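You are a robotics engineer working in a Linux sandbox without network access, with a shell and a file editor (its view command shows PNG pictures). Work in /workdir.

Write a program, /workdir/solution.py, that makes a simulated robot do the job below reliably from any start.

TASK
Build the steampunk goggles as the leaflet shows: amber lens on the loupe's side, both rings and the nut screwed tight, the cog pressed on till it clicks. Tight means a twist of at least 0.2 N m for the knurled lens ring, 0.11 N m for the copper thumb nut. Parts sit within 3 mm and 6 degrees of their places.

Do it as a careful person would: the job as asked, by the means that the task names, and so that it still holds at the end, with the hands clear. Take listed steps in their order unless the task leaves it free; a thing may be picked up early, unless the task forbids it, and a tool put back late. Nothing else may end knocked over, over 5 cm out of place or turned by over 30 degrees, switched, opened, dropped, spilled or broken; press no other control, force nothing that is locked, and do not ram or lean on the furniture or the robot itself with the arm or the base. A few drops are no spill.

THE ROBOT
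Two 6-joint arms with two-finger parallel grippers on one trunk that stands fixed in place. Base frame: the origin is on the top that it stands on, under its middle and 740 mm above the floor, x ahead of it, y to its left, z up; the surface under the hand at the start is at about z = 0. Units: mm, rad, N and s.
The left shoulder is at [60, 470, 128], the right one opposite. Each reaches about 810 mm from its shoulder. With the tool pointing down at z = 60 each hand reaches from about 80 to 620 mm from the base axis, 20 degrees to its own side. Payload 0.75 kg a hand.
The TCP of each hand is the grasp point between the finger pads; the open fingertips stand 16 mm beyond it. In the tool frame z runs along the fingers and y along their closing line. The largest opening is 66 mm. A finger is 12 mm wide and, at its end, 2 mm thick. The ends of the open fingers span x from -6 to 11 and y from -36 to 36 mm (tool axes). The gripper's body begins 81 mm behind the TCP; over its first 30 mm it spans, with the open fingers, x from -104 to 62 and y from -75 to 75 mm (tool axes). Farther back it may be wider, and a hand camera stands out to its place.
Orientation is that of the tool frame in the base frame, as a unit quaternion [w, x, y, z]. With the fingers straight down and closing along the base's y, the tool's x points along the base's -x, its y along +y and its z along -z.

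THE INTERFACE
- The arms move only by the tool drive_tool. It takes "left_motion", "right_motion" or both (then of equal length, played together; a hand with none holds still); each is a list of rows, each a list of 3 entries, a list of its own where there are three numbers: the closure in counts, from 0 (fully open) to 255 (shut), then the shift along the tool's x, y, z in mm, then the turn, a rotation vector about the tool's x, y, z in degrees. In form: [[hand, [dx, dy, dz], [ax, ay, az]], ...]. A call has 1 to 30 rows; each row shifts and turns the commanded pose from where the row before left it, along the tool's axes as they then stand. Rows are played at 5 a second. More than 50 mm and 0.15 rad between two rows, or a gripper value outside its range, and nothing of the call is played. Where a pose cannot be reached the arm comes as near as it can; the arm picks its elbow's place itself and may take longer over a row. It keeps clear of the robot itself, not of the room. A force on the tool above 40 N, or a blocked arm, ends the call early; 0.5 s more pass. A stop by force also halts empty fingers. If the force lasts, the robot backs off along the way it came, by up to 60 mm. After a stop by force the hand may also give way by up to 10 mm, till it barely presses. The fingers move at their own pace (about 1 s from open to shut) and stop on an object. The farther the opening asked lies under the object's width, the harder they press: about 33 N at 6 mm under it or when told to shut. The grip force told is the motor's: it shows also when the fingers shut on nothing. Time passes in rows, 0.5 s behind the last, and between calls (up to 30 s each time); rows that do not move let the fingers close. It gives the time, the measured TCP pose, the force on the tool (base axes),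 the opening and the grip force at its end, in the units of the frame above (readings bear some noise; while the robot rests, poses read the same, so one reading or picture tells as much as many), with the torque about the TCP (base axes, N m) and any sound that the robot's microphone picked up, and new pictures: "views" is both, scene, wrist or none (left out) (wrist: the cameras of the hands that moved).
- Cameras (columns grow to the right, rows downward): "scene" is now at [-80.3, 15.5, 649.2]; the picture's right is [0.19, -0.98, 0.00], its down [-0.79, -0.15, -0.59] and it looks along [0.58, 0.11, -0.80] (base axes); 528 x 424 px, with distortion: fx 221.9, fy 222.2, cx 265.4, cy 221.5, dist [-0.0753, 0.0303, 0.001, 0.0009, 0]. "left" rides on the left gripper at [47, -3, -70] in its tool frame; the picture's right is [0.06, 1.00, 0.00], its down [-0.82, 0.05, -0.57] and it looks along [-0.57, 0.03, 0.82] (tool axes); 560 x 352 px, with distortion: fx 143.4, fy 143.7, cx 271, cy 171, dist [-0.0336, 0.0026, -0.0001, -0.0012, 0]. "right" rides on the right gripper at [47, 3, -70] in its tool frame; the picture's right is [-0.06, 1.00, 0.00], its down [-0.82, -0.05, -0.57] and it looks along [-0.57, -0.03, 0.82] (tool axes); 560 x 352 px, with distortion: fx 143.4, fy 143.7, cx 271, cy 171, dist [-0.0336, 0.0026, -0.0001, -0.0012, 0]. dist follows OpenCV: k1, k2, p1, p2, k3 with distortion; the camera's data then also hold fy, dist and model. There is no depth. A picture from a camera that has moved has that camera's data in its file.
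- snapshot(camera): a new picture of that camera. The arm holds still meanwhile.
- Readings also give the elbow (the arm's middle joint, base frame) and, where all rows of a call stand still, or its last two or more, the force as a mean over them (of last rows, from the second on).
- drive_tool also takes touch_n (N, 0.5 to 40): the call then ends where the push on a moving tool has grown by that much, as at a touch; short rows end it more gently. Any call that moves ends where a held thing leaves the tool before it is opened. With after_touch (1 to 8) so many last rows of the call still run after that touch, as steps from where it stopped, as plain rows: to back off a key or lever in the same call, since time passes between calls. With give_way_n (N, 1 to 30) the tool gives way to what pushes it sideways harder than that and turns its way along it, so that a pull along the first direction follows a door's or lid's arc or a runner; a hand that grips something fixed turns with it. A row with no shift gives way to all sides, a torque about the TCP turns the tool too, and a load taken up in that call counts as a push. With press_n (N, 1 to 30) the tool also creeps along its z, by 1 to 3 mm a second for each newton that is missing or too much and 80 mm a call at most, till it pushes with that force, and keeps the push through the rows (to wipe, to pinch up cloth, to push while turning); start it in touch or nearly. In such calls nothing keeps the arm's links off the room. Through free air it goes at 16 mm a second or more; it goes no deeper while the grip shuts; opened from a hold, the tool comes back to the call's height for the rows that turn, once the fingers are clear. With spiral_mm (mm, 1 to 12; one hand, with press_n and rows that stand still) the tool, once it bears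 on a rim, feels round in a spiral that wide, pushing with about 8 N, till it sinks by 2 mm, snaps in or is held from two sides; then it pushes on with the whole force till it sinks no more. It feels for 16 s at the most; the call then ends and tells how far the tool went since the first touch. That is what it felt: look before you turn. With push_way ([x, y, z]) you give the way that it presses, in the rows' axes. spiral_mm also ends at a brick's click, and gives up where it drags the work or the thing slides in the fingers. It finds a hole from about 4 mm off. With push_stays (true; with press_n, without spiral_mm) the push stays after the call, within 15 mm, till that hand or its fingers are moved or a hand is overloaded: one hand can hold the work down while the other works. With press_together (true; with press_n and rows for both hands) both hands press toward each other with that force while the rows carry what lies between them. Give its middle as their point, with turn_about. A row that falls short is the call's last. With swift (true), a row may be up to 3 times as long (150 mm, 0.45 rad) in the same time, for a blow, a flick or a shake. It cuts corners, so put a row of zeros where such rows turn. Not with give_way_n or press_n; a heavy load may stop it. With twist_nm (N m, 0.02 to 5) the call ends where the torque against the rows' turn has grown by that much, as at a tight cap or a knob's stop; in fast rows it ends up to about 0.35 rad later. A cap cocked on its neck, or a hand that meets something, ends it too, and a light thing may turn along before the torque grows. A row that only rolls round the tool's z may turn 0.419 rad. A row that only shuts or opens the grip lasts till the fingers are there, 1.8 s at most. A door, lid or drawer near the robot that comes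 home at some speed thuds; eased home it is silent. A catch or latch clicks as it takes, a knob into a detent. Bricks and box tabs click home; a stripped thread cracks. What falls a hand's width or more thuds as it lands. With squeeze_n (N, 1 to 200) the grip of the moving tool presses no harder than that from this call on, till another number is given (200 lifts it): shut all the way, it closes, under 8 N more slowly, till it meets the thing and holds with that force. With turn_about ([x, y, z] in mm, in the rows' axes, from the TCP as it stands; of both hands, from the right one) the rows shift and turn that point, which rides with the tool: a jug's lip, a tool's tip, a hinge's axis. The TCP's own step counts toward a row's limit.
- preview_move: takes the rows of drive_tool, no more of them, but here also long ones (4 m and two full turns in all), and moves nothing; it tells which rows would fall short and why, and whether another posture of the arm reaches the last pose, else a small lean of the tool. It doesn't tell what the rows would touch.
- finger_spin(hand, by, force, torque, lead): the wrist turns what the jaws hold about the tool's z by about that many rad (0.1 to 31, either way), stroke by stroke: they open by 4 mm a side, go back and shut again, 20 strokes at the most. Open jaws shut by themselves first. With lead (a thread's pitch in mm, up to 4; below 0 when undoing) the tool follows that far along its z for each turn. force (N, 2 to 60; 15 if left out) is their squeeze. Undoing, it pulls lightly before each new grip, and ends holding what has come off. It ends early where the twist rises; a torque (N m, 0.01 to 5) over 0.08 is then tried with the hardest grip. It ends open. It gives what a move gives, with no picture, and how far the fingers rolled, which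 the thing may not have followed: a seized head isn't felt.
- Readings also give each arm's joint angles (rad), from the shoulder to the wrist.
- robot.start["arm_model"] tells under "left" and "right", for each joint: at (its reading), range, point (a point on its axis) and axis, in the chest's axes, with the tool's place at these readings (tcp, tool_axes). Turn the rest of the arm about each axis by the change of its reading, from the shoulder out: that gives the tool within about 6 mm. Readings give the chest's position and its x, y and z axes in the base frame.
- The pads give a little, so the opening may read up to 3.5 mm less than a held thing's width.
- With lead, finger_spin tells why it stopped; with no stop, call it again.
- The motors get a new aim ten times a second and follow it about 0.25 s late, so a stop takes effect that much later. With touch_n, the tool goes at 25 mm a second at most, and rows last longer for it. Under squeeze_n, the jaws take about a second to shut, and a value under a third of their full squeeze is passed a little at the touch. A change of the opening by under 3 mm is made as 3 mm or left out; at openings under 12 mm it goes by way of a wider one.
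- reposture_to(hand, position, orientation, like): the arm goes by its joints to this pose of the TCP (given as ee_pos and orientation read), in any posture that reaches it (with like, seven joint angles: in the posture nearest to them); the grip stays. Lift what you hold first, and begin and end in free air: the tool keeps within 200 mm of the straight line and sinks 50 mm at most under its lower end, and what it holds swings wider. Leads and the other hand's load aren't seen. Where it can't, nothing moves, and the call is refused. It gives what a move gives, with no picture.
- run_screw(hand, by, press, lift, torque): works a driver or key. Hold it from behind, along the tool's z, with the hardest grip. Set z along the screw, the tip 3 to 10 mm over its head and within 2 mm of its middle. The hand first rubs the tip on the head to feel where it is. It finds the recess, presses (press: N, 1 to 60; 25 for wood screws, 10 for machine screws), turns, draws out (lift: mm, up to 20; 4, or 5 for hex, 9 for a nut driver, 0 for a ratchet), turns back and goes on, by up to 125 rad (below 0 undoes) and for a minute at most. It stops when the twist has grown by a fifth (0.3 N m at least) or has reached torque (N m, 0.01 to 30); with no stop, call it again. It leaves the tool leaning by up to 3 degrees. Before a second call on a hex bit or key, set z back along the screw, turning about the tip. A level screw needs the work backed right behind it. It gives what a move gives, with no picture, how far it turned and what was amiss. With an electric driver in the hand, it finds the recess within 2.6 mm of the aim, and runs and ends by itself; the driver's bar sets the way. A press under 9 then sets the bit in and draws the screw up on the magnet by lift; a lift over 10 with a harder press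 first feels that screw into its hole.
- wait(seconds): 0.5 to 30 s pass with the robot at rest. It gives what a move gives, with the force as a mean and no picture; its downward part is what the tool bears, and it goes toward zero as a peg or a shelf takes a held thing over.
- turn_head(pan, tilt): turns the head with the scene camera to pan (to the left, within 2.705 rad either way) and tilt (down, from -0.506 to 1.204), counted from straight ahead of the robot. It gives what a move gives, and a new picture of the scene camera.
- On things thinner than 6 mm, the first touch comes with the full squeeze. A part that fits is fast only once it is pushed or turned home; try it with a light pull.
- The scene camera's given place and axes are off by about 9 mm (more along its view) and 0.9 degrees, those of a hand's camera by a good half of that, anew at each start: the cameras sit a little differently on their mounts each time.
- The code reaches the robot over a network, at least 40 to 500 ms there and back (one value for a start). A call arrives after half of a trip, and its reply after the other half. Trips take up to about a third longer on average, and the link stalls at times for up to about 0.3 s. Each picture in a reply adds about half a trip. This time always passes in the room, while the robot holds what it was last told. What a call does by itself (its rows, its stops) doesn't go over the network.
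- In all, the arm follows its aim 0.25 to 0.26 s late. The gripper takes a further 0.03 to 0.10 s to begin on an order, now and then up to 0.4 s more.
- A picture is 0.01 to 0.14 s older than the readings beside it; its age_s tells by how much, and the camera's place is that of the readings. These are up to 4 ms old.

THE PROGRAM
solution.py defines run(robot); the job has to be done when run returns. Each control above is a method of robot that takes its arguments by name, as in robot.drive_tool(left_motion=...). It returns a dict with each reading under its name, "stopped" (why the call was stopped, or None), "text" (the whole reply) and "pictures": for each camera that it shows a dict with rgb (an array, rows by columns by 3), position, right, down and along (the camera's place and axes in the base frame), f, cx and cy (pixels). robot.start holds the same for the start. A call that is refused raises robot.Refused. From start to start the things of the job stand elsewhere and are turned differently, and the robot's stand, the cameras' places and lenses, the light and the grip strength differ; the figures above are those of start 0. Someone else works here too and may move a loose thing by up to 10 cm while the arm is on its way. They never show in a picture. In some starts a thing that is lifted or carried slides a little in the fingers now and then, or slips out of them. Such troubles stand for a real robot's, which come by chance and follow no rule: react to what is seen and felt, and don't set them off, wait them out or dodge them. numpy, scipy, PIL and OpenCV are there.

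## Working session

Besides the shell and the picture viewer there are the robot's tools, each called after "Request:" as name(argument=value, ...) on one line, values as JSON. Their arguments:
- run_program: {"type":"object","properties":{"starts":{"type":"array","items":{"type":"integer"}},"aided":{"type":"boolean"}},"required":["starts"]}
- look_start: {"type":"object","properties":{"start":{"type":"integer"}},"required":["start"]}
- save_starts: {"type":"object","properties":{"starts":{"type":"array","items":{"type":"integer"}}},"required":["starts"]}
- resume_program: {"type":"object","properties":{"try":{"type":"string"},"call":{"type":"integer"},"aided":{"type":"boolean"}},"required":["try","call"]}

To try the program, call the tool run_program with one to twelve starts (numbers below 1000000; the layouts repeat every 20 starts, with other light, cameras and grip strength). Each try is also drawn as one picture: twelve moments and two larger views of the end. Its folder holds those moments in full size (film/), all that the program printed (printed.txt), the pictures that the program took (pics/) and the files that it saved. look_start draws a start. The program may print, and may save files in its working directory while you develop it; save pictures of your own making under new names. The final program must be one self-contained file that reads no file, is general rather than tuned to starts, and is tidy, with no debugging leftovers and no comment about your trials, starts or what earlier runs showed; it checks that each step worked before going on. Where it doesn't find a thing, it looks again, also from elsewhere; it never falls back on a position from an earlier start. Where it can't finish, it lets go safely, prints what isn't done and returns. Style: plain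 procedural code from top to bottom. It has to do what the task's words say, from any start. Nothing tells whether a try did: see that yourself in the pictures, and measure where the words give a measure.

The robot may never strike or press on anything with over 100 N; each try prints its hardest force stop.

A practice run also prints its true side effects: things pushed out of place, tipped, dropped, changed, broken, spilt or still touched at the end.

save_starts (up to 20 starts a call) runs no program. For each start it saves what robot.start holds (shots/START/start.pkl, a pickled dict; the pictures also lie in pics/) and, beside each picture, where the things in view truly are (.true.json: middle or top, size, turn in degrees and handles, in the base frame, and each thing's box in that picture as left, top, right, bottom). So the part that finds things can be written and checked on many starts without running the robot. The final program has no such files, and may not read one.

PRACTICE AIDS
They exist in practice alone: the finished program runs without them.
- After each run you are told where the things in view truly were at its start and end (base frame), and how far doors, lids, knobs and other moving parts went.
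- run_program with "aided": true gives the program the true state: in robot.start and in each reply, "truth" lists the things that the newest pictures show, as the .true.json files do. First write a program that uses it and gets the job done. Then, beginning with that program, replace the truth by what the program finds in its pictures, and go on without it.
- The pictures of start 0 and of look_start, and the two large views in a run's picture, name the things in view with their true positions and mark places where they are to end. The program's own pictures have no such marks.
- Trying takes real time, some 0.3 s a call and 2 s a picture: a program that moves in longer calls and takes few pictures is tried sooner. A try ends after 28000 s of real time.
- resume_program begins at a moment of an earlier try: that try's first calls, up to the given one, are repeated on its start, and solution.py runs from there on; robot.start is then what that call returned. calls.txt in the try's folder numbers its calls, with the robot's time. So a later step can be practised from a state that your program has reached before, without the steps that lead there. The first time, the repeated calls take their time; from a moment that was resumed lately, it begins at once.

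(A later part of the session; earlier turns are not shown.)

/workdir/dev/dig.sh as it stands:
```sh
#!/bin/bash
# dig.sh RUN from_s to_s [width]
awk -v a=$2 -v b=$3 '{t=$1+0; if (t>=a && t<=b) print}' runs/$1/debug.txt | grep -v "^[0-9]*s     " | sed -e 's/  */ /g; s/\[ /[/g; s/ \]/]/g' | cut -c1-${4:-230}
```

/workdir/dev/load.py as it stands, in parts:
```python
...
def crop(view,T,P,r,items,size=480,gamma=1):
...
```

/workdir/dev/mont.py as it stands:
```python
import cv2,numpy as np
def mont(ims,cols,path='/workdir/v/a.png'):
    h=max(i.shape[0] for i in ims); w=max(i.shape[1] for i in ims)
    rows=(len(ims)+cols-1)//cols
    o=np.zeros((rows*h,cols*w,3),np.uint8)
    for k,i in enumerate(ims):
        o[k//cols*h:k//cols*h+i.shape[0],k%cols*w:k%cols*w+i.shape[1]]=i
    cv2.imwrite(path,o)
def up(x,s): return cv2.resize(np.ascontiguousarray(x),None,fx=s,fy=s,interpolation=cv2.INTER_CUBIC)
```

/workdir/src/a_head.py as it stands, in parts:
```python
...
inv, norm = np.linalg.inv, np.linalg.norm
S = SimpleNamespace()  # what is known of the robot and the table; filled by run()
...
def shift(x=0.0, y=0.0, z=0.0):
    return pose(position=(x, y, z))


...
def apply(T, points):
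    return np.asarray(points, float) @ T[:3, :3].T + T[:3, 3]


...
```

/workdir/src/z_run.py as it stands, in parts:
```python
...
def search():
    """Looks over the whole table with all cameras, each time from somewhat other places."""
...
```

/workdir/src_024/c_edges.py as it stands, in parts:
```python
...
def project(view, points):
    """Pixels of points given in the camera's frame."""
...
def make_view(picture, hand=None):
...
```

Request:
resume_program(try="026_start224", call=669)

```text
start 224: the program ran to its end; ended at 1187 s after 58 calls; force stops 0; side effects: gg frame is still touched; picture: runs/027_start224/film.png
truly, at the start (base frame, mm): goggle frame middle [315.0, -21.0, 38.0], turned -99.0 degrees; green goggle lens middle [423.0, 58.0, 5.0], turned -90.0 degrees; amber goggle lens middle [220.0, 67.0, 14.0], turned 139.0 degrees; black loupe spacer middle [387.0, -291.0, 13.0], turned 162.0 degrees; swing loupe middle [146.0, -208.0, 9.0], turned -10.0 degrees; knurled lens ring middle [361.0, 157.0, 16.0], turned -169.0 degrees; knurled lens ring middle [210.0, 231.0, 16.0], turned -176.0 degrees; copper thumb nut middle [340.0, -372.0, 16.0], turned 46.0 degrees; silver brow cog middle [226.0, -198.0, 17.0], turned 81.0 degrees; goggles project board middle [270.0, -75.0, 11.0], turned -90.0 degrees; goggles leaflet middle [572.0, -108.0, 133.0], turned -92.0 degrees
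truly, at the end (base frame, mm): goggle frame middle [258.0, 10.0, 38.0], turned -96.0 degrees; green goggle lens middle [262.0, 49.0, 41.0], turned -99.0 degrees; amber goggle lens middle [254.0, -30.0, 41.0], turned 68.0 degrees; black loupe spacer middle [272.0, -74.0, 37.0], turned -136.0 degrees; swing loupe middle [264.0, -48.0, 54.0], turned 107.0 degrees; knurled lens ring middle [262.0, 50.0, 41.0], turned -17.0 degrees; knurled lens ring middle [254.0, -30.0, 41.0], turned -18.0 degrees; copper thumb nut middle [272.0, -74.0, 65.0], turned 15.0 degrees; silver brow cog middle [227.0, -197.0, 17.0], turned 81.0 degrees; goggles project board middle [271.0, -74.0, 11.0], turned -90.0 degrees; goggles leaflet middle [572.0, -108.0, 133.0], turned -92.0 degrees
```

```bash
cd /workdir; cat runs/027_start224/printed.txt; dev/dig.sh 027_start224 0 5000 260
```

```text
1124s frame 0.6 [-0.1 0.44 1.74 -0.53 -0.21 -0.07] 0.43
1124s frame 2 [-0.11 0.46 1.73 -0.51 -0.2 -0.08] 0.43
1124s frame 5 [-0.11 0.46 1.73 -0.51 -0.2 -0.08] 0.43
1133s regrip [-0.71 -0.41 0.19] F[-0.5 -3.1 2.4] M[0.02 0.06 0.13] w20.7 g21.0 []
1134s 0 0.24 lag -0.013 [-0.18 0.12 0.54] F[-0.6 -1.7 5.1] M[-0.04 0.05 0.24] w20.4 g21.2 [] None
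1135s 1 0.28 lag -0.011 [0.19 -0.18 0.65] F[-2. -3.1 3.9] M[0.12 -0.15 0.29] w20.7 g20.5 [] None
1136s 2 0.23 lag -0.012 [0.08 -0.24 0.77] F[-0.3 -0.2 4.5] M[0.04 0.04 0.23] w20.7 g21.0 [] None
1138s 3 0.14 lag -0.009 [-0.3 -0.1 0.84] F[-1.1 -0.4 4.7] M[-0.01 -0.08 0.14] w20.7 g20.6 [] None
1139s 4 0.18 lag -0.009 [-1.22 0.54 0.86] F[1.7 1.4 5.8] M[-0.07 -0.02 0.18] w20.2 g20.9 [] None
1140s 5 0.24 lag -0.011 [-1.29 0.83 1.05] F[0.1 -0.8 5.2] M[0.14 -0.06 0.25] w20.2 g21.4 [] None
1142s 6 0.16 lag -0.011 [-2.04 1.09 1.69] F[3.4 1.6 5.9] M[-0.03 -0.04 0.16] w19.3 g21.3 [] None
1143s 7 0.09 lag -0.004 [-3.01 2.67 2.07] F[2.4 1.4 6.5] M[-0.14 0. 0.08] w18.2 g21.1 [] None
1144s 8 0.09 lag -0.002 [-3.6 3.56 2.21] F[-1.3 -6.9 3.6] M[0.13 0.05 0.09] w17.4 g21.1 [] None
1146s 9 0.26 lag -0.01 [-4.31 4.01 2.13] F[1.3 -1.8 7.5] M[-0.07 0.14 0.25] w16.8 g20.8 [] None
1147s 10 0.25 lag -0.014 [-4.86 6.02 2.63] F[2.4 -1.7 10.5] M[-0.05 0.03 0.25] w15.4 g20.9 [] None
1148s 11 0.2 lag -0.005 [-5.25 7.53 2.97] F[0.2 -7. 9.1] M[-0.06 0.12 0.19] w14.0 g21.2 [] None
1149s 12 0.13 lag -0.005 [-5.53 8.64 2.82] F[-0.8 -11. 9.7] M[0.22 0. 0.14] w12.9 g20.7 [] None
1150s 13 0.22 lag -0.015 [-7.63 9.99 2.7] F[0.5 -8.5 10.6] M[-0.21 -0.02 0.21] w10.6 g20.7 [] None
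1152s 14 0.25 lag -0.01 [-7.94 11.35 2.54] F[0.5 -9.5 10.9] M[-0.16 0.02 0.24] w9.2 g20.9 [] None
1153s 15 0.17 lag -0.001 [-9.01 12.92 1.96] F[-2.7 -15.4 9.6] M[-0.11 0.17 0.15] w5.6 g21.1 [] None
1154s 16 0.14 lag -0.007 [-9.2 13.46 1.88] F[-2.8 -18. 7.8] M[0.11 0.07 0.14] w4.2 g20.9 [] None
1156s 17 0.02 lag 0.0 [-11.25 15.59 1.38] F[-2.6 -3.8 -1.4] M[0.04 -0.1 0.03] w0.0 g15.7 ['stopped in row 3 (right hand): the held thing left the tool; the commanded pose is now the measured one'] stopped in row 3 (right hand): the held thing left the tool; th
1158s 18 0.13 lag -0.008 [-4.69 2.16 -1.2] F[-2.5 -10.2 -1.5] M[-0.18 -0.03 0.12] w0.0 g16.2 [] None
1159s 19 0.11 lag -0.004 [-1.97 1.47 -2.23] F[-2.5 -8.7 -3.1] M[0.06 -0.11 0.12] w0.0 g16.4 [] None
1160s 20 0.08 lag -0.001 [-1.82 1.28 -2.31] F[1. -2.8 0.] M[-0.08 0.09 0.07] w0.0 g16.1 [] None
1161s 21 0.13 lag 0.001 [-2.03 1.07 -2.41] F[-0.1 -2.2 0.] M[-0.17 0.08 0.12] w0.0 g16.9 [] None
1163s 22 0.09 lag -0.003 [-1.93 0.37 -2.46] F[1.7 1.7 -1.1] M[-0.17 0.05 0.08] w0.0 g16.3 [] None
1164s 23 0.07 lag -0.004 [-1.78 0.29 -2.56] F[2. -2.5 -1.1] M[-0.01 0.04 0.07] w0.0 g16.3 [] None
1165s 24 0.09 lag -0.009 [-1.84 0.32 -2.63] F[1.6 1.1 -0.1] M[-0.13 0.12 0.08] w0.0 g16.2 [] None
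1167s 25 0.11 lag -0.016 [-1.38 0.36 -2.67] F[0.4 -2.7 -0.9] M[0.03 -0.15 0.12] w0.0 g16.6 [] None
1168s 26 0.11 lag -0.007 [-1.35 -0.32 -4.37] F[-2. -5.1 -1.8] M[-0.01 -0.01 0.11] w0.0 g16.6 [] None
1169s 27 0.1 lag -0.005 [-1.37 -0.54 -4.38] F[1.4 0.9 -0.3] M[-0.08 -0.1 0.1] w0.0 g16.3 [] None
1170s 28 0.05 lag -0.006 [-1.59 -0.66 -4.38] F[3. 3.2 1.4] M[-0.14 0.16 0.04] w0.0 g16.6 [] None
1172s 29 0.1 lag -0.001 [-1.34 -0.6 -4.34] F[1.8 0.2 -0.3] M[0.08 0.03 0.1] w0.0 g16.1 [] None
1173s 30 0.03 lag 0.0 [-1.23 -0.71 -4.24] F[1.5 1.7 0.4] M[0.09 -0.1 0.04] w0.0 g16.9 [] None
1174s 31 0.07 lag -0.002 [-0.92 -1.12 -4.15] F[3.6 6.6 2.] M[-0.2 0.15 0.06] w0.0 g16.9 [] None
1175s 32 0.09 lag -0.004 [-1.02 -1.03 -4.26] F[0.3 -1.1 -1.7] M[0.09 0. 0.09] w0.0 g16.7 [] None
1177s 33 0.06 lag -0.005 [-0.61 -1.23 -4.36] F[1.9 2.4 -0.4] M[-0.12 -0.02 0.06] w0.0 g16.3 [] None
1178s 34 0.08 lag -0.008 [-1.04 -1.13 -4.35] F[2. 4.8 -0.1] M[-0.07 0.13 0.07] w0.0 g16.0 [] None
1179s 35 0.13 lag -0.009 [-0.61 -1.34 -4.36] F[2.3 3.1 -0.9] M[0.11 -0.12 0.14] w0.0 g16.8 [] None
1180s 36 0.09 lag -0.004 [-1.06 -1.21 -4.43] F[2.6 3.3 -1.] M[-0.02 0.06 0.09] w0.0 g16.6 [] None
1182s 37 0.06 lag -0.003 [-0.54 -1.45 -4.46] F[1.2 3.6 -0.4] M[0. 0.1 0.06] w0.0 g16.4 [] None
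1183s 38 0.08 lag -0.006 [-0.42 -1.16 -4.47] F[0.6 0. -0.9] M[0.03 0.05 0.08] w0.0 g16.4 [] None
1184s 39 0.12 lag -0.005 [-0.62 -1.25 -4.66] F[-0.9 -2.9 -2.] M[-0.15 0.08 0.11] w0.0 g16.1 [] None
1187s frame 0.6 [0.24 1.38 0.45 -0.28 0.07 0.14] 0.14
1187s frame 2 [-1.31 1.53 0.59 -0.07 -0.07 2.57] 0.16
1187s frame 5 [-2.96 14.79 0.82 0.11 0.21 1.32] 0.44
```

```bash
cd /workdir && cat > dev/s1.py <<'EOF'
import glob,re,numpy as np
np.set_printoptions(precision=2,suppress=True,linewidth=200)
for f in sorted(glob.glob('/workdir/runs/02[0-9]*/debug.txt')):
    seqs=[];cur=[];last=0;g=None
    for l in open(f):
        m=re.search(r'regrip .* w([\d.]+) g([\d.]+)',l)
        if m: w,g=float(m[1]),float(m[2])
        if ' stroke ' in l:
            p=[(float(a),float(b)) for a,b in re.findall(r'(\d+\.\d):(-?\d\.\d\d)',l)]
            if not p: continue
            if p[0][0]<last-3 and cur: seqs.append((cur,ww,g)); cur=[]
            cur+=p; last=p[-1][0]; ww=w
    if cur: seqs.append((cur,ww,g))
    for s,w,g in seqs:
        s=np.array(s); b=np.percentile(s[:,1],40); gr=s[:,1]-b
        nut=w<30
        free=gr[s[:,0]<(36.5 if nut else 8.3)]
        if len(free)<3: continue
        print(f.split('/')[-2][-3:],f.split('/')[-2][:3],'nut ' if nut else 'ring',f'g{g:.0f} end {s[-1,0]:.1f} base {b:.2f} sd {free.std():.3f} max {free.max():.2f} n>.07 {(free>.07).sum()}/{len(free)}',' '.join(f'{a:.1f}:{x:.2f}' for a,x in zip(s[-8:,0],gr[-8:])))
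EOF
python3 dev/s1.py | sort -k3,3 -s
```

```text
201 024 nut  g27 end 38.3 base 0.09 sd 0.032 max 0.08 n>.07 1/39 36.0:0.06 36.5:0.04 37.0:0.00 37.5:-0.03 38.0:0.12 38.1:0.10 38.2:0.19 38.3:0.19
203 024 nut  g34 end 38.3 base 0.14 sd 0.023 max 0.06 n>.07 0/39 36.0:-0.01 36.5:0.05 37.0:-0.04 37.5:0.02 38.0:0.10 38.1:0.17 38.2:0.18 38.3:0.22
205 024 nut  g30 end 39.5 base 0.11 sd 0.031 max 0.06 n>.07 0/39 38.0:0.08 38.1:0.10 38.2:0.13 38.3:0.17 38.4:0.21 38.9:0.03 39.4:0.27 39.5:0.34
207 024 nut  g33 end 38.3 base 0.08 sd 0.026 max 0.07 n>.07 0/39 36.0:0.02 36.5:0.01 37.0:-0.01 37.5:0.01 38.0:0.12 38.1:0.17 38.2:0.22 38.3:0.24
213 024 nut  g30 end 39.7 base 0.10 sd 0.022 max 0.04 n>.07 0/39 37.0:0.04 37.5:0.02 38.0:-0.03 38.5:0.24 39.0:0.17 39.1:0.02 39.6:0.07 39.7:0.30
219 024 nut  g27 end 38.4 base 0.11 sd 0.030 max 0.06 n>.07 0/39 36.5:-0.04 37.0:0.00 37.5:0.01 38.0:0.08 38.1:0.16 38.2:0.18 38.3:0.13 38.4:0.10
224 026 nut  g21 end 38.5 base 0.11 sd 0.031 max 0.06 n>.07 0/40 35.0:-0.01 35.5:0.02 36.0:-0.07 36.5:0.03 37.0:-0.02 37.5:0.01 38.0:0.03 38.5:0.19
229 026 nut  g24 end 38.5 base 0.12 sd 0.028 max 0.06 n>.07 0/39 37.0:0.01 37.5:0.03 38.0:0.08 38.1:0.08 38.2:0.16 38.3:0.16 38.4:0.16 38.5:0.12
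230 026 nut  g33 end 38.6 base 0.10 sd 0.025 max 0.06 n>.07 0/39 38.2:0.23 38.3:0.16 37.3:0.06 37.4:0.05 37.9:0.03 38.4:0.19 38.5:0.17 38.6:0.36
234 026 nut  g33 end 38.2 base 0.11 sd 0.022 max 0.07 n>.07 0/39 38.2:0.24 38.3:0.22 38.4:0.27 37.4:0.03 37.9:0.13 38.0:0.16 38.1:0.25 38.2:0.19
200 024 ring g33 end 9.8 base 0.15 sd 0.021 max 0.05 n>.07 0/15 8.5:-0.06 8.8:0.00 9.0:-0.01 9.3:0.00 9.5:0.21 9.6:0.27 9.7:0.37 9.8:0.39
200 024 ring g33 end 9.5 base 0.15 sd 0.031 max 0.06 n>.07 0/15 8.3:0.00 8.6:0.00 8.8:-0.01 9.1:0.05 9.3:0.27 9.4:0.38 9.5:0.33 9.5:0.84
201 024 ring g27 end 9.5 base 0.15 sd 0.023 max 0.04 n>.07 0/15 8.1:0.00 8.3:-0.02 8.6:0.00 8.8:-0.01 9.1:0.06 9.3:0.32 9.4:0.32 9.5:0.62
201 024 ring g26 end 9.4 base 0.13 sd 0.034 max 0.07 n>.07 0/17 8.2:-0.02 8.4:0.00 8.7:0.01 8.9:0.04 9.2:0.20 9.3:0.30 9.3:0.35 9.4:0.40
203 024 ring g33 end 9.5 base 0.16 sd 0.027 max 0.02 n>.07 0/15 8.8:-0.04 9.1:0.08 9.1:0.14 9.2:0.17 9.3:0.28 9.4:0.35 9.5:0.27 9.5:0.73
203 024 ring g33 end 9.5 base 0.18 sd 0.027 max 0.03 n>.07 0/16 8.6:0.00 8.8:0.00 9.1:0.15 9.2:0.16 9.3:0.24 9.3:0.29 9.4:0.31 9.5:0.57
205 024 ring g30 end 9.5 base 0.14 sd 0.020 max 0.02 n>.07 0/15 8.6:0.03 8.9:0.06 9.0:0.07 9.0:0.06 9.3:0.32 9.4:0.31 9.5:0.38 9.5:0.27
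205 024 ring g30 end 10.1 base 0.16 sd 0.025 max 0.05 n>.07 0/15 9.1:-0.05 9.3:-0.03 9.6:0.02 9.8:0.13 9.9:0.24 10.0:0.31 10.0:0.34 10.1:0.42
207 024 ring g32 end 9.5 base 0.16 sd 0.038 max 0.05 n>.07 0/15 8.8:-0.05 9.1:0.12 9.1:0.12 9.2:0.20 9.3:0.18 9.4:0.32 9.5:0.39 9.5:0.54
207 024 ring g33 end 9.6 base 0.13 sd 0.026 max 0.06 n>.07 0/16 8.8:-0.01 9.1:0.07 9.2:0.14 9.3:0.22 9.3:0.30 9.4:0.29 9.5:0.33 9.6:0.32
213 024 ring g30 end 9.5 base 0.11 sd 0.035 max 0.04 n>.07 0/15 8.1:0.03 8.3:-0.01 8.6:0.03 8.8:0.01 9.1:0.04 9.3:0.26 9.4:0.31 9.5:0.56
213 024 ring g30 end 9.5 base 0.14 sd 0.015 max 0.03 n>.07 0/15 8.3:-0.02 8.6:0.01 8.8:-0.01 9.1:0.04 9.3:0.27 9.4:0.28 9.5:0.33 9.5:0.44
216 024 ring g29 end 9.5 base 0.15 sd 0.017 max 0.03 n>.07 0/15 8.8:0.08 8.9:0.00 9.1:0.19 9.2:0.27 9.3:0.28 9.4:0.32 9.5:0.29 9.5:0.64
216 024 ring g23 end 9.5 base 0.16 sd 0.016 max 0.02 n>.07 0/15 8.6:0.00 8.9:0.04 9.1:0.16 9.2:0.19 9.3:0.26 9.4:0.30 9.5:0.33 9.5:0.39
219 024 ring g27 end 10.0 base 0.17 sd 0.035 max 0.10 n>.07 1/16 8.6:0.05 8.9:0.02 9.1:0.04 9.4:-0.04 9.6:0.04 9.9:0.29 10.0:0.32 10.0:0.45
219 024 ring g27 end 9.5 base 0.15 sd 0.030 max 0.03 n>.07 0/16 8.6:0.00 8.8:0.00 9.1:0.11 9.2:0.23 9.3:0.24 9.3:0.33 9.4:0.30 9.5:0.50
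224 026 ring g21 end 9.5 base 0.17 sd 0.038 max 0.04 n>.07 0/15 8.3:0.02 8.6:-0.08 8.8:-0.03 9.1:0.01 9.3:0.21 9.4:0.28 9.5:0.28 9.5:0.52
224 026 ring g21 end 9.5 base 0.13 sd 0.030 max 0.07 n>.07 0/15 8.3:0.04 8.6:-0.03 8.8:0.01 9.1:0.05 9.3:0.29 9.4:0.25 9.5:0.26 9.5:0.45
229 026 ring g24 end 9.9 base 0.15 sd 0.032 max 0.06 n>.07 0/15 8.8:-0.03 9.0:-0.08 9.3:0.00 9.5:0.24 9.6:0.19 9.7:0.32 9.8:0.35 9.9:0.49
229 026 ring g24 end 10.5 base 0.17 sd 0.036 max 0.04 n>.07 0/15 9.6:-0.02 9.8:-0.06 10.1:0.14 10.1:0.25 10.2:0.18 10.3:0.35 10.4:0.39 10.5:0.62
230 026 ring g33 end 9.4 base 0.12 sd 0.021 max 0.05 n>.07 0/15 8.5:-0.01 8.8:-0.01 9.0:0.10 9.1:0.14 9.2:0.28 9.3:0.28 9.4:0.31 9.4:0.35
230 026 ring g32 end 9.5 base 0.14 sd 0.027 max 0.05 n>.07 0/16 8.6:-0.01 8.8:-0.02 9.1:0.14 9.2:0.16 9.3:0.22 9.3:0.35 9.4:0.35 9.5:0.72
232 026 ring g33 end 9.5 base 0.13 sd 0.020 max 0.04 n>.07 0/15 8.6:-0.10 8.8:-0.01 9.1:0.16 9.1:0.11 9.2:0.19 9.3:0.24 9.4:0.34 9.5:0.64
232 026 ring g33 end 9.5 base 0.16 sd 0.032 max 0.06 n>.07 0/15 8.3:-0.05 8.6:-0.05 8.8:-0.03 9.1:0.03 9.3:0.26 9.4:0.27 9.5:0.31 9.5:0.44
234 026 ring g33 end 9.5 base 0.16 sd 0.028 max 0.06 n>.07 0/15 8.8:-0.02 9.1:0.08 9.1:0.12 9.2:0.15 9.3:0.27 9.4:0.33 9.5:0.37 9.5:0.68
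234 026 ring g33 end 9.5 base 0.15 sd 0.030 max 0.05 n>.07 0/16 8.6:0.00 8.8:0.00 9.1:0.13 9.2:0.17 9.3:0.26 9.3:0.34 9.4:0.34 9.5:0.58
```

```bash
cd /workdir && grep -n "PLAN\|FOUND\|TROUBLE\| hold " runs/026_start229/debug.txt | sed -e 's/  */ /g' | cut -c1-260 | head -32; echo; grep -n "PLAN\|FOUND\|TROUBLE" runs/026_start232/debug.txt | sed -e 's/  */ /g' | cut -c1-260 | awk '!/PLAN frame/ || ++n<6'; echo;  grep -n "PLAN\|FOUND\|TROUBLE" runs/026_start224/debug.txt | sed -e 's/  */ /g' | cut -c1-260 | head -24
```

```text
44:90s FOUND {'fra': (193, -47, 10, 0), 'amb': (118, 174, 9, 0), 'gre': (198, 144, 10, 0), 'fir': (202, 298, 9, 0), 'sec': (77, 251, 9, 0), 'spa': (282, -184, 0, 0), 'lou': (187, -233, 9, 0), 'nut': (313, -291, 0, 0), 'cog': (117, -164, 9, 0)}
45:90s PLAN frame right 5.3 [228. -4. 9.] 0.0
54:168s PLAN amber lens left 3.2 seat 0.2
70:235s PLAN green lens left 1.0 seat 0.0
88:289s PLAN first ring left 0.8 seat 0.01
104:372s PLAN second ring left 3.7 seat 0.4
122:483s hold 6.9 F[1.8 4.4 6.6] M[ 0.26 0.08 -0.08] w0.0 g18.5 []
133:626s hold 6.9 F[-0.5 -3.4 12. ] M[-0.18 0.48 0.12] w0.0 g14.7 []
144:755s PLAN spacer right 0.1 seat 0.01
156:840s PLAN loupe right 0.6 seat 0.01
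168:916s PLAN frame right 5.0 [228. 60. 9.] 0.0
177:961s PLAN nut right 0.1 seat 0.01
193:1073s hold 6.0 F[ 0.1 -1.3 11. ] M[-0.06 0.1 0.08] w0.0 g14.2 []
236:1385s hold 5.9 F[-2.5 -0.9 10.8] M[-0.2 0.19 0.23] w0.0 g14.7 []
251:1493s TROUBLE the right hand was held up on the nut: stopped in row 4 (right hand): the held thing left the tool; the commanded pose is now the measured one
266:1598s FOUND {'fra': (232, 63, 9, 0), 'cog': (117, -164, 9, 0)}
267:1654s hold 7.8 F[-1.1 0.6 11. ] M[-0.02 0.19 0.08] w0.0 g17.0 []
270:1684s TROUBLE the right hand was held up on the nut: stopped in row 4 (right hand): the held thing left the tool; the commanded pose is now the measured one
287:1794s FOUND {'fra': (229, 64, 9, 0), 'cog': (117, -164, 9, 0)}
288:1844s hold 55.7 F[0.1 0.1 2.8] M[0.03 0.02 0.05] w0.0 g17.9 []
289:1844s TROUBLE something is in the way of holding the frame down
306:1925s FOUND {'fra': (229, 64, 9, 0), 'cog': (117, -164, 9, 0)}
307:1978s hold 43.9 F[ 0.7 -0.8 2.4] M[0.01 0.03 0.09] w0.0 g18.6 []
308:1978s TROUBLE something is in the way of holding the frame down
325:2069s FOUND {'fra': (229, 64, 9, 0), 'cog': (117, -164, 9, 0)}
326:2122s hold 48.8 F[0.4 0.4 2.5] M[ 0.04 -0.04 0.07] w0.0 g18.1 []
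327:2122s TROUBLE something is in the way of holding the frame down
342:2213s FOUND {'fra': (229, 64, 9, 0), 'cog': (117, -164, 9, 0)}
343:2264s hold 59.5 F[-1.7 3.4 -1.4] M[-0.03 0.05 0.1 ] w0.0 g16.9 []
344:2264s TROUBLE something is in the way of holding the frame down
361:2356s FOUND {'fra': (229, 64, 9, 0), 'cog': (117, -164, 9, 0)}
362:2406s hold 55.4 F[-4.1 2.6 -0.3] M[-0.05 0. 0.16] w0.0 g19.2 []

42:77s FOUND {'fra': (189, -18, 10, 0), 'amb': (128, 131, 10, 0), 'gre': (328, 215, 0, 0), 'fir': (214, 339, 8, 14), 'sec': (102, 331, 9, 0), 'spa': (199, -129, 9, 0), 'lou': (120, -224, 9, 0), 'nut': (319, -267, 0, 0), 'cog': (106, -129, 9, 0)}
43:77s PLAN frame left 5.0 [228. 28. 9.] 0.0
52:151s PLAN frame left 4.8 [228. 28. 9.] 0.0
61:191s PLAN frame left 4.8 [228. 28. 9.] 0.0
70:231s PLAN frame left 4.8 [228. 28. 9.] 0.0
79:276s PLAN frame left 4.8 [228. 28. 9.] 0.0
407:1716s TROUBLE the left hand was held up: stopped in row 1 (left hand): the held thing left the tool; the commanded pose is now the measured one
449:1811s FOUND {'fra': (235, 32, 9, 0), 'amb': (128, 131, 10, 0), 'gre': (328, 216, 0, 0), 'fir': (214, 340, 8, 14), 'sec': (102, 331, 9, 0), 'spa': (199, -129, 9, 0), 'lou': (120, -223, 9, 0), 'nut': (320, -266, 0, 0), 'cog': (106, -129, 9, 0)}
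576:2368s PLAN amber lens left 2.7 seat 0.21
594:2425s PLAN green lens left 2.2 seat 0.0
612:2481s PLAN first ring left 0.7 seat 0.0
627:2540s PLAN second ring left 1.9 seat 0.2
665:2879s PLAN spacer right 0.1 seat 0.01
667:2892s TROUBLE the spacer is not where it was
697:2987s FOUND {'fra': (224, 40, 9, 0), 'spa': None, 'lou': (120, -224, 9, 0), 'nut': (319, -265, 0, 0), 'cog': (106, -129, 9, 0)}
698:2987s TROUBLE the spacer is not found
724:3083s FOUND {'fra': (223, 39, 9, 0), 'spa': (150, -90, 16, 87), 'lou': (120, -224, 9, 0), 'nut': (319, -266, 0, 0), 'cog': (105, -129, 9, 0)}
766:3231s FOUND {'fra': (224, 40, 9, 0), 'spa': (161, -90, 16, 90), 'lou': (120, -224, 9, 0), 'nut': (319, -265, 0, 0), 'cog': (106, -129, 9, 0)}
767:3231s PLAN spacer right 3.4 [127.06 -80. 19.49] 0.1

48:80s FOUND {'fra': (319, -17, 10, 0), 'amb': (224, 72, 10, 0), 'gre': (427, 63, 0, 0), 'fir': (213, 236, 9, 0), 'sec': (364, 162, 9, 0), 'spa': (391, -287, 0, 0), 'lou': (124, -199, 1, 9), 'nut': (344, -368, 9, 0), 'cog': (230, -193, 10, 0)}
49:80s PLAN frame right 4.7 [267. -4. 10.] 0.0
56:144s PLAN frame right 4.7 [267. -4. 10.] 0.0
63:183s PLAN amber lens left 1.2 seat 0.0
75:250s PLAN green lens left 1.1 seat 0.0
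91:306s PLAN first ring left 0.3 seat 0.0
104:360s PLAN second ring left 0.1 seat 0.01
134:675s PLAN spacer right 0.1 seat 0.0
146:738s PLAN loupe right 3.4 seat 0.4
160:798s PLAN nut right 0.1 seat 0.0
212:1142s TROUBLE the right hand was held up on the nut: stopped in row 6 (right hand): the held thing left the tool; the commanded pose is now the measured one
224:1236s FOUND {'fra': (265, 2, 10, 0), 'cog': (230, -194, 10, 0)}
230:1330s TROUBLE the right hand was held up on the nut: stopped in row 6 (right hand): the held thing left the tool; the commanded pose is now the measured one
244:1425s FOUND {'fra': (262, 2, 10, 0), 'cog': (230, -194, 10, 0)}
250:1571s TROUBLE the right hand was held up on the nut: stopped in row 3 (right hand): the held thing left the tool; the commanded pose is now the measured one
265:1663s FOUND {'fra': (278, 8, 10, 0), 'cog': (230, -194, 10, 0)}
271:1807s TROUBLE the right hand was held up on the nut: stopped in row 5 (right hand): the held thing left the tool; the commanded pose is now the measured one
284:1902s FOUND {'fra': (276, 13, 10, 0), 'cog': (230, -194, 10, 0)}
286:1982s TROUBLE something is in the way of holding the frame down
299:2061s FOUND {'fra': (276, 13, 10, 0), 'cog': (230, -194, 10, 0)}
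305:2234s TROUBLE the right hand was held up on the nut: stopped in row 6 (right hand): the held thing left the tool; the commanded pose is now the measured one
323:2326s FOUND {'fra': (335, -100, 9, 0), 'cog': (230, -194, 10, 0)}
324:2326s PLAN frame right 4.6 [254. 12. 10.] 0.0
334:2421s TROUBLE something is in the way of holding the frame down
```

View /workdir/runs/026_start232/film.png

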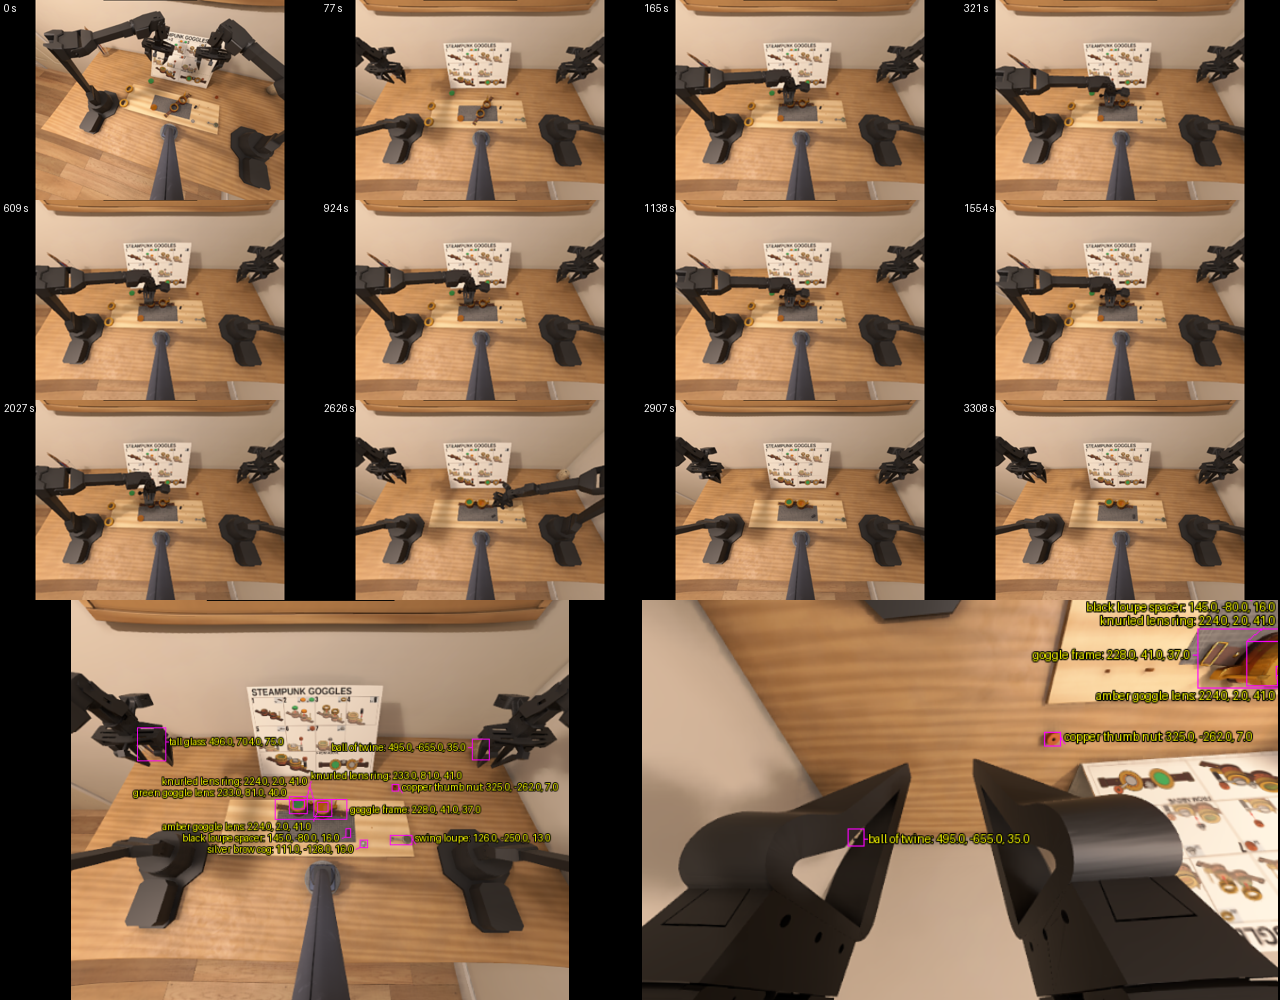

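```bash
cd /workdir && dev/dig.sh 026_start232 2540 3310 200 | grep -v " frame [0-9]" | grep -v calibration; cat dev/show.py; grep -h "side eff\|truly" runs/026_start232/*.txt | head
```

```text
2540s seated first ring [-1.22 0.47 1.89 -1.17 0.97 -0.] 0.52
2540s PLAN second ring left 1.9 seat 0.2
2551s second ring seen [-0.07 -0.4 0.6 0.71 -0.03 0.] 0.7
2562s gripped [0.13 0.24 -0.46] F[0.3 -1.4 1.9] M[0.08 0.03 0.05] w55.8 g33.1 []
2564s held second ring [-1.16 -0.07 -0.09 -0.02 -0.18 -0.16] 0.63/4 0.49/8 0.41/6 0.36/5
2571s held second ring [-0.84 0.06 -0.29 0.14 -0.25 0.73] 0.53/3 0.47/3 0.34/3 0.27/2
2575s held second ring [-0.82 -0.11 -0.22 0.09 -0.26 0.38] 0.60/3 0.51/4 0.36/2 0.30/1
2590s hover [0.27 -0.49 0.7]
2602s lowered -0.4 [0.68 -0.29 0.41] F[-4.5 9.5 7.6] M[-0.16 0.07 0.16] w55.7 g32.4 []
2608s seated second ring [0.13 0.15 0.55 -0.04 0.57 -0.] 0.65
2639s hold 7.1 F[-1.7 -1.2 6.6] M[0.15 -0.12 -0.14] w0.0 g24.1 []
2657s regrip [-0.15 0.2 -0.5] F[0.4 2. 3.4] M[0.23 0.08 0.03] w55.9 g33.0 []
2676s stroke 0.8:0.12 1.6:0.16 2.4:0.13 3.2:0.11 4.0:0.15 4.8:0.14 5.5:0.10 [-0.32 0.16 1.68]
2695s regrip [-0.16 0.64 -0.46] F[-2.9 5.8 0.2] M[-0.24 -0.21 0.14] w56.2 g32.4 []
2725s stroke 6.3:0.15 6.5:0.13 6.8:0.16 7.0:0.12 7.3:0.11 7.5:0.13 7.8:0.15 8.1:0.17 8.3:0.08 8.6:0.03 8.8:0.12 9.1:0.29 9.1:0.24 9.2:0.32 9.3:0.37 9.4:0.47 9.5:0.77 [-0.9 0.22 1.24]
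2738s seated second ring [-0.14 -0.61 -0.59 -2.43 0.76 -0.] 0.69
2769s hold 6.9 F[-2.4 -2.3 11.1] M[-0.19 0.06 0.32] w0.0 g24.2 []
2793s regrip [0.14 0.5 0.04] F[2.4 5.9 -0.6] M[-0.16 -0.13 0.01] w56.5 g33.3 []
2812s stroke 0.8:0.16 1.6:0.12 2.4:0.17 3.2:0.16 4.0:0.21 4.8:0.17 5.5:0.14 [0.3 0.92 5.59]
2838s regrip [-1.06 -0.27 -0.48] F[0.5 3. 0.] M[-0.04 -0.17 -0.1] w56.4 g32.8 []
2867s stroke 6.3:0.17 6.5:0.14 6.8:0.22 7.0:0.16 7.3:0.20 7.5:0.22 7.8:0.12 8.1:0.15 8.3:0.11 8.6:0.11 8.8:0.13 9.1:0.19 9.3:0.42 9.4:0.43 9.5:0.47 9.5:0.60 [1.94 0.34 4.26]
2879s seated first ring [-0.3 -0.22 0.29 -1. 1.43 -0.] 0.63
2879s PLAN spacer right 0.1 seat 0.01
2892s spacer seen [3.58 4.64 0.4 -0.27 0.2 -0.] 0.05
2892s TROUBLE the spacer is not where it was
2987s FOUND {'fra': (224, 40, 9, 0), 'spa': None, 'lou': (120, -224, 9, 0), 'nut': (319, -265, 0, 0), 'cog': (106, -129, 9, 0)}
2987s TROUBLE the spacer is not found
3083s FOUND {'fra': (223, 39, 9, 0), 'spa': (150, -90, 16, 87), 'lou': (120, -224, 9, 0), 'nut': (319, -266, 0, 0), 'cog': (105, -129, 9, 0)}
3083s DRAG spacer right 1.3 [144.79 -68.49 31.67] [175.11 -85.99 31.67] 0.3
3119s pressed 5.7 F[-1.2 -3.8 6.3] M[-0.04 0.07 0.13] w0.0 g24.3 []
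3121s drag [1.14 -3.14 -5.68] F[-3.2 1.6 5.2] M[0.21 0.05 0.08] w0.0 g24.8 []
3122s drag [0.31 -3.32 -5.14] F[-0.1 4.8 4.6] M[0.05 0.01 0.1] w0.0 g24.3 []
3124s drag [3.2 -4.84 -5.03] F[-1.8 4.7 5.2] M[0.12 -0.08 0.05] w0.0 g24.4 []
3126s drag [4.88 -5.7 -5.13] F[-0.4 9.2 8.5] M[-0.04 0.18 0.08] w0.0 g24.4 []
3127s drag [1.42 -4.59 -4.05] F[0.8 10. 7.6] M[-0.07 0.15 0.07] w0.0 g24.7 []
3129s drag [4.4 -6.02 -4.04] F[-0.3 8.8 7.5] M[-0.08 0.01 0.12] w0.0 g24.3 []
3130s drag [1.42 -4.2 -3.27] F[-0.6 5.1 5.3] M[0.09 0.05 -0.09] w0.0 g24.1 []
3132s drag [-5.29 0.42 -0.94] F[-0.1 1.2 4.] M[0.03 -0.07 0.13] w0.0 g24.7 []
3133s drag [-4.62 -0.74 0.33] F[1.9 0.9 3.3] M[0.11 0.01 0.03] w0.0 g24.5 []
3135s drag [-2.92 0.88 3.27] F[0.5 -0.4 1.7] M[0.1 0.02 0.09] w0.0 g24.6 []
3231s FOUND {'fra': (224, 40, 9, 0), 'spa': (161, -90, 16, 90), 'lou': (120, -224, 9, 0), 'nut': (319, -265, 0, 0), 'cog': (106, -129, 9, 0)}
3231s PLAN spacer right 3.4 [127.06 -80. 19.49] 0.1
3258s spacer seen [-0.76 0.2 0.58 -0.19 2.97 -0.] 0.46
3267s gripped [0.21 0.69 -0.27] F[0.4 -1.2 0.] M[0.04 -0.07 0.] w12.4 g33.0 []
3268s held spacer [0.22 0.02 0.02 -0. -0. 0.47] 0.40/0 0.34/1 0.33/2 0.30/3
3275s held spacer [0.04 -0.01 0.08 0. -0.07 1.02] 0.44/0 0.41/1 0.39/2 0.35/2
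3290s set down -1.7 F[0.6 2.2 8.9] M[-0.22 -0.07 0.2] w12.4 g32.9 []
import sys,pickle; sys.path.insert(0,'/workdir/dev')
from mont import *
d=pickle.load(open(sys.argv[1]+'/log.pkl','rb')); sel=sys.argv[2]; s=float(sys.argv[3]) if len(sys.argv)>3 else 1.5; cols=int(sys.argv[4]) if len(sys.argv)>4 else 4
ims=[]
for i,e in enumerate(d['log']):
    if (sel[0].isdigit() and i in eval('['+sel+']')) or (not sel[0].isdigit() and any(t in e['tag'] for t in sel.split(','))):
        im=e['picture']['rgb'][:,:,::-1]; im=up(im[40:260,130:420] if e['hand'] else im[100:320,120:410],s)
        cv2.putText(im,f"{i} {e['tag']} {e['reply']['clock']:.0f}s",(4,16),0,.5,(255,255,255),2);cv2.putText(im,f"{i} {e['tag']} {e['reply']['clock']:.0f}s",(4,16),0,.5,(0,0,0),1); ims.append(im)
mont(ims[-24:],cols)
```

```bash
cd /workdir && cat > /tmp/a.py <<'EOF'
import sys; sys.path.insert(0,'/workdir/dev')
from load import *
d=pickle.load(open('/workdir/runs/026_start232/log.pkl','rb'))
for k,v in d['state'].items(): setattr(S,k,v)
ims=[]
for i,e in enumerate(d['log']):
    t=e['reply']['clock']
    if 2540<t<3000 and e['hand']:
        S.reply=e['reply']; S.arm[e['hand']].calibration=e['calibration']; v=make_view(e['picture'],e['hand'])
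        c=apply(inv(v.pose),[185,-115,15]); px=project(v,c)
        if c[2]>20 and 10<px[0]<550 and 10<px[1]<340 and norm(c)<260:
            im=crop(v,np.eye(4),[185,-115,15],70,[(S.parts['spacer'].shape,shift(199,-129,9))],300)
            cv2.putText(im,f"{t:.0f} {e['hand']} {e['tag']}",(3,15),0,0.45,(255,255,255),1); ims.append(im)
print(len(ims))
ims=ims[:20]
while len(ims)%5: ims.append(ims[0]*0)
cv2.imwrite('/workdir/v/a.png',np.vstack([np.hstack(ims[k:k+5]) for k in range(0,len(ims),5)]))
EOF
python3 /tmp/a.py
```

```text
14
```

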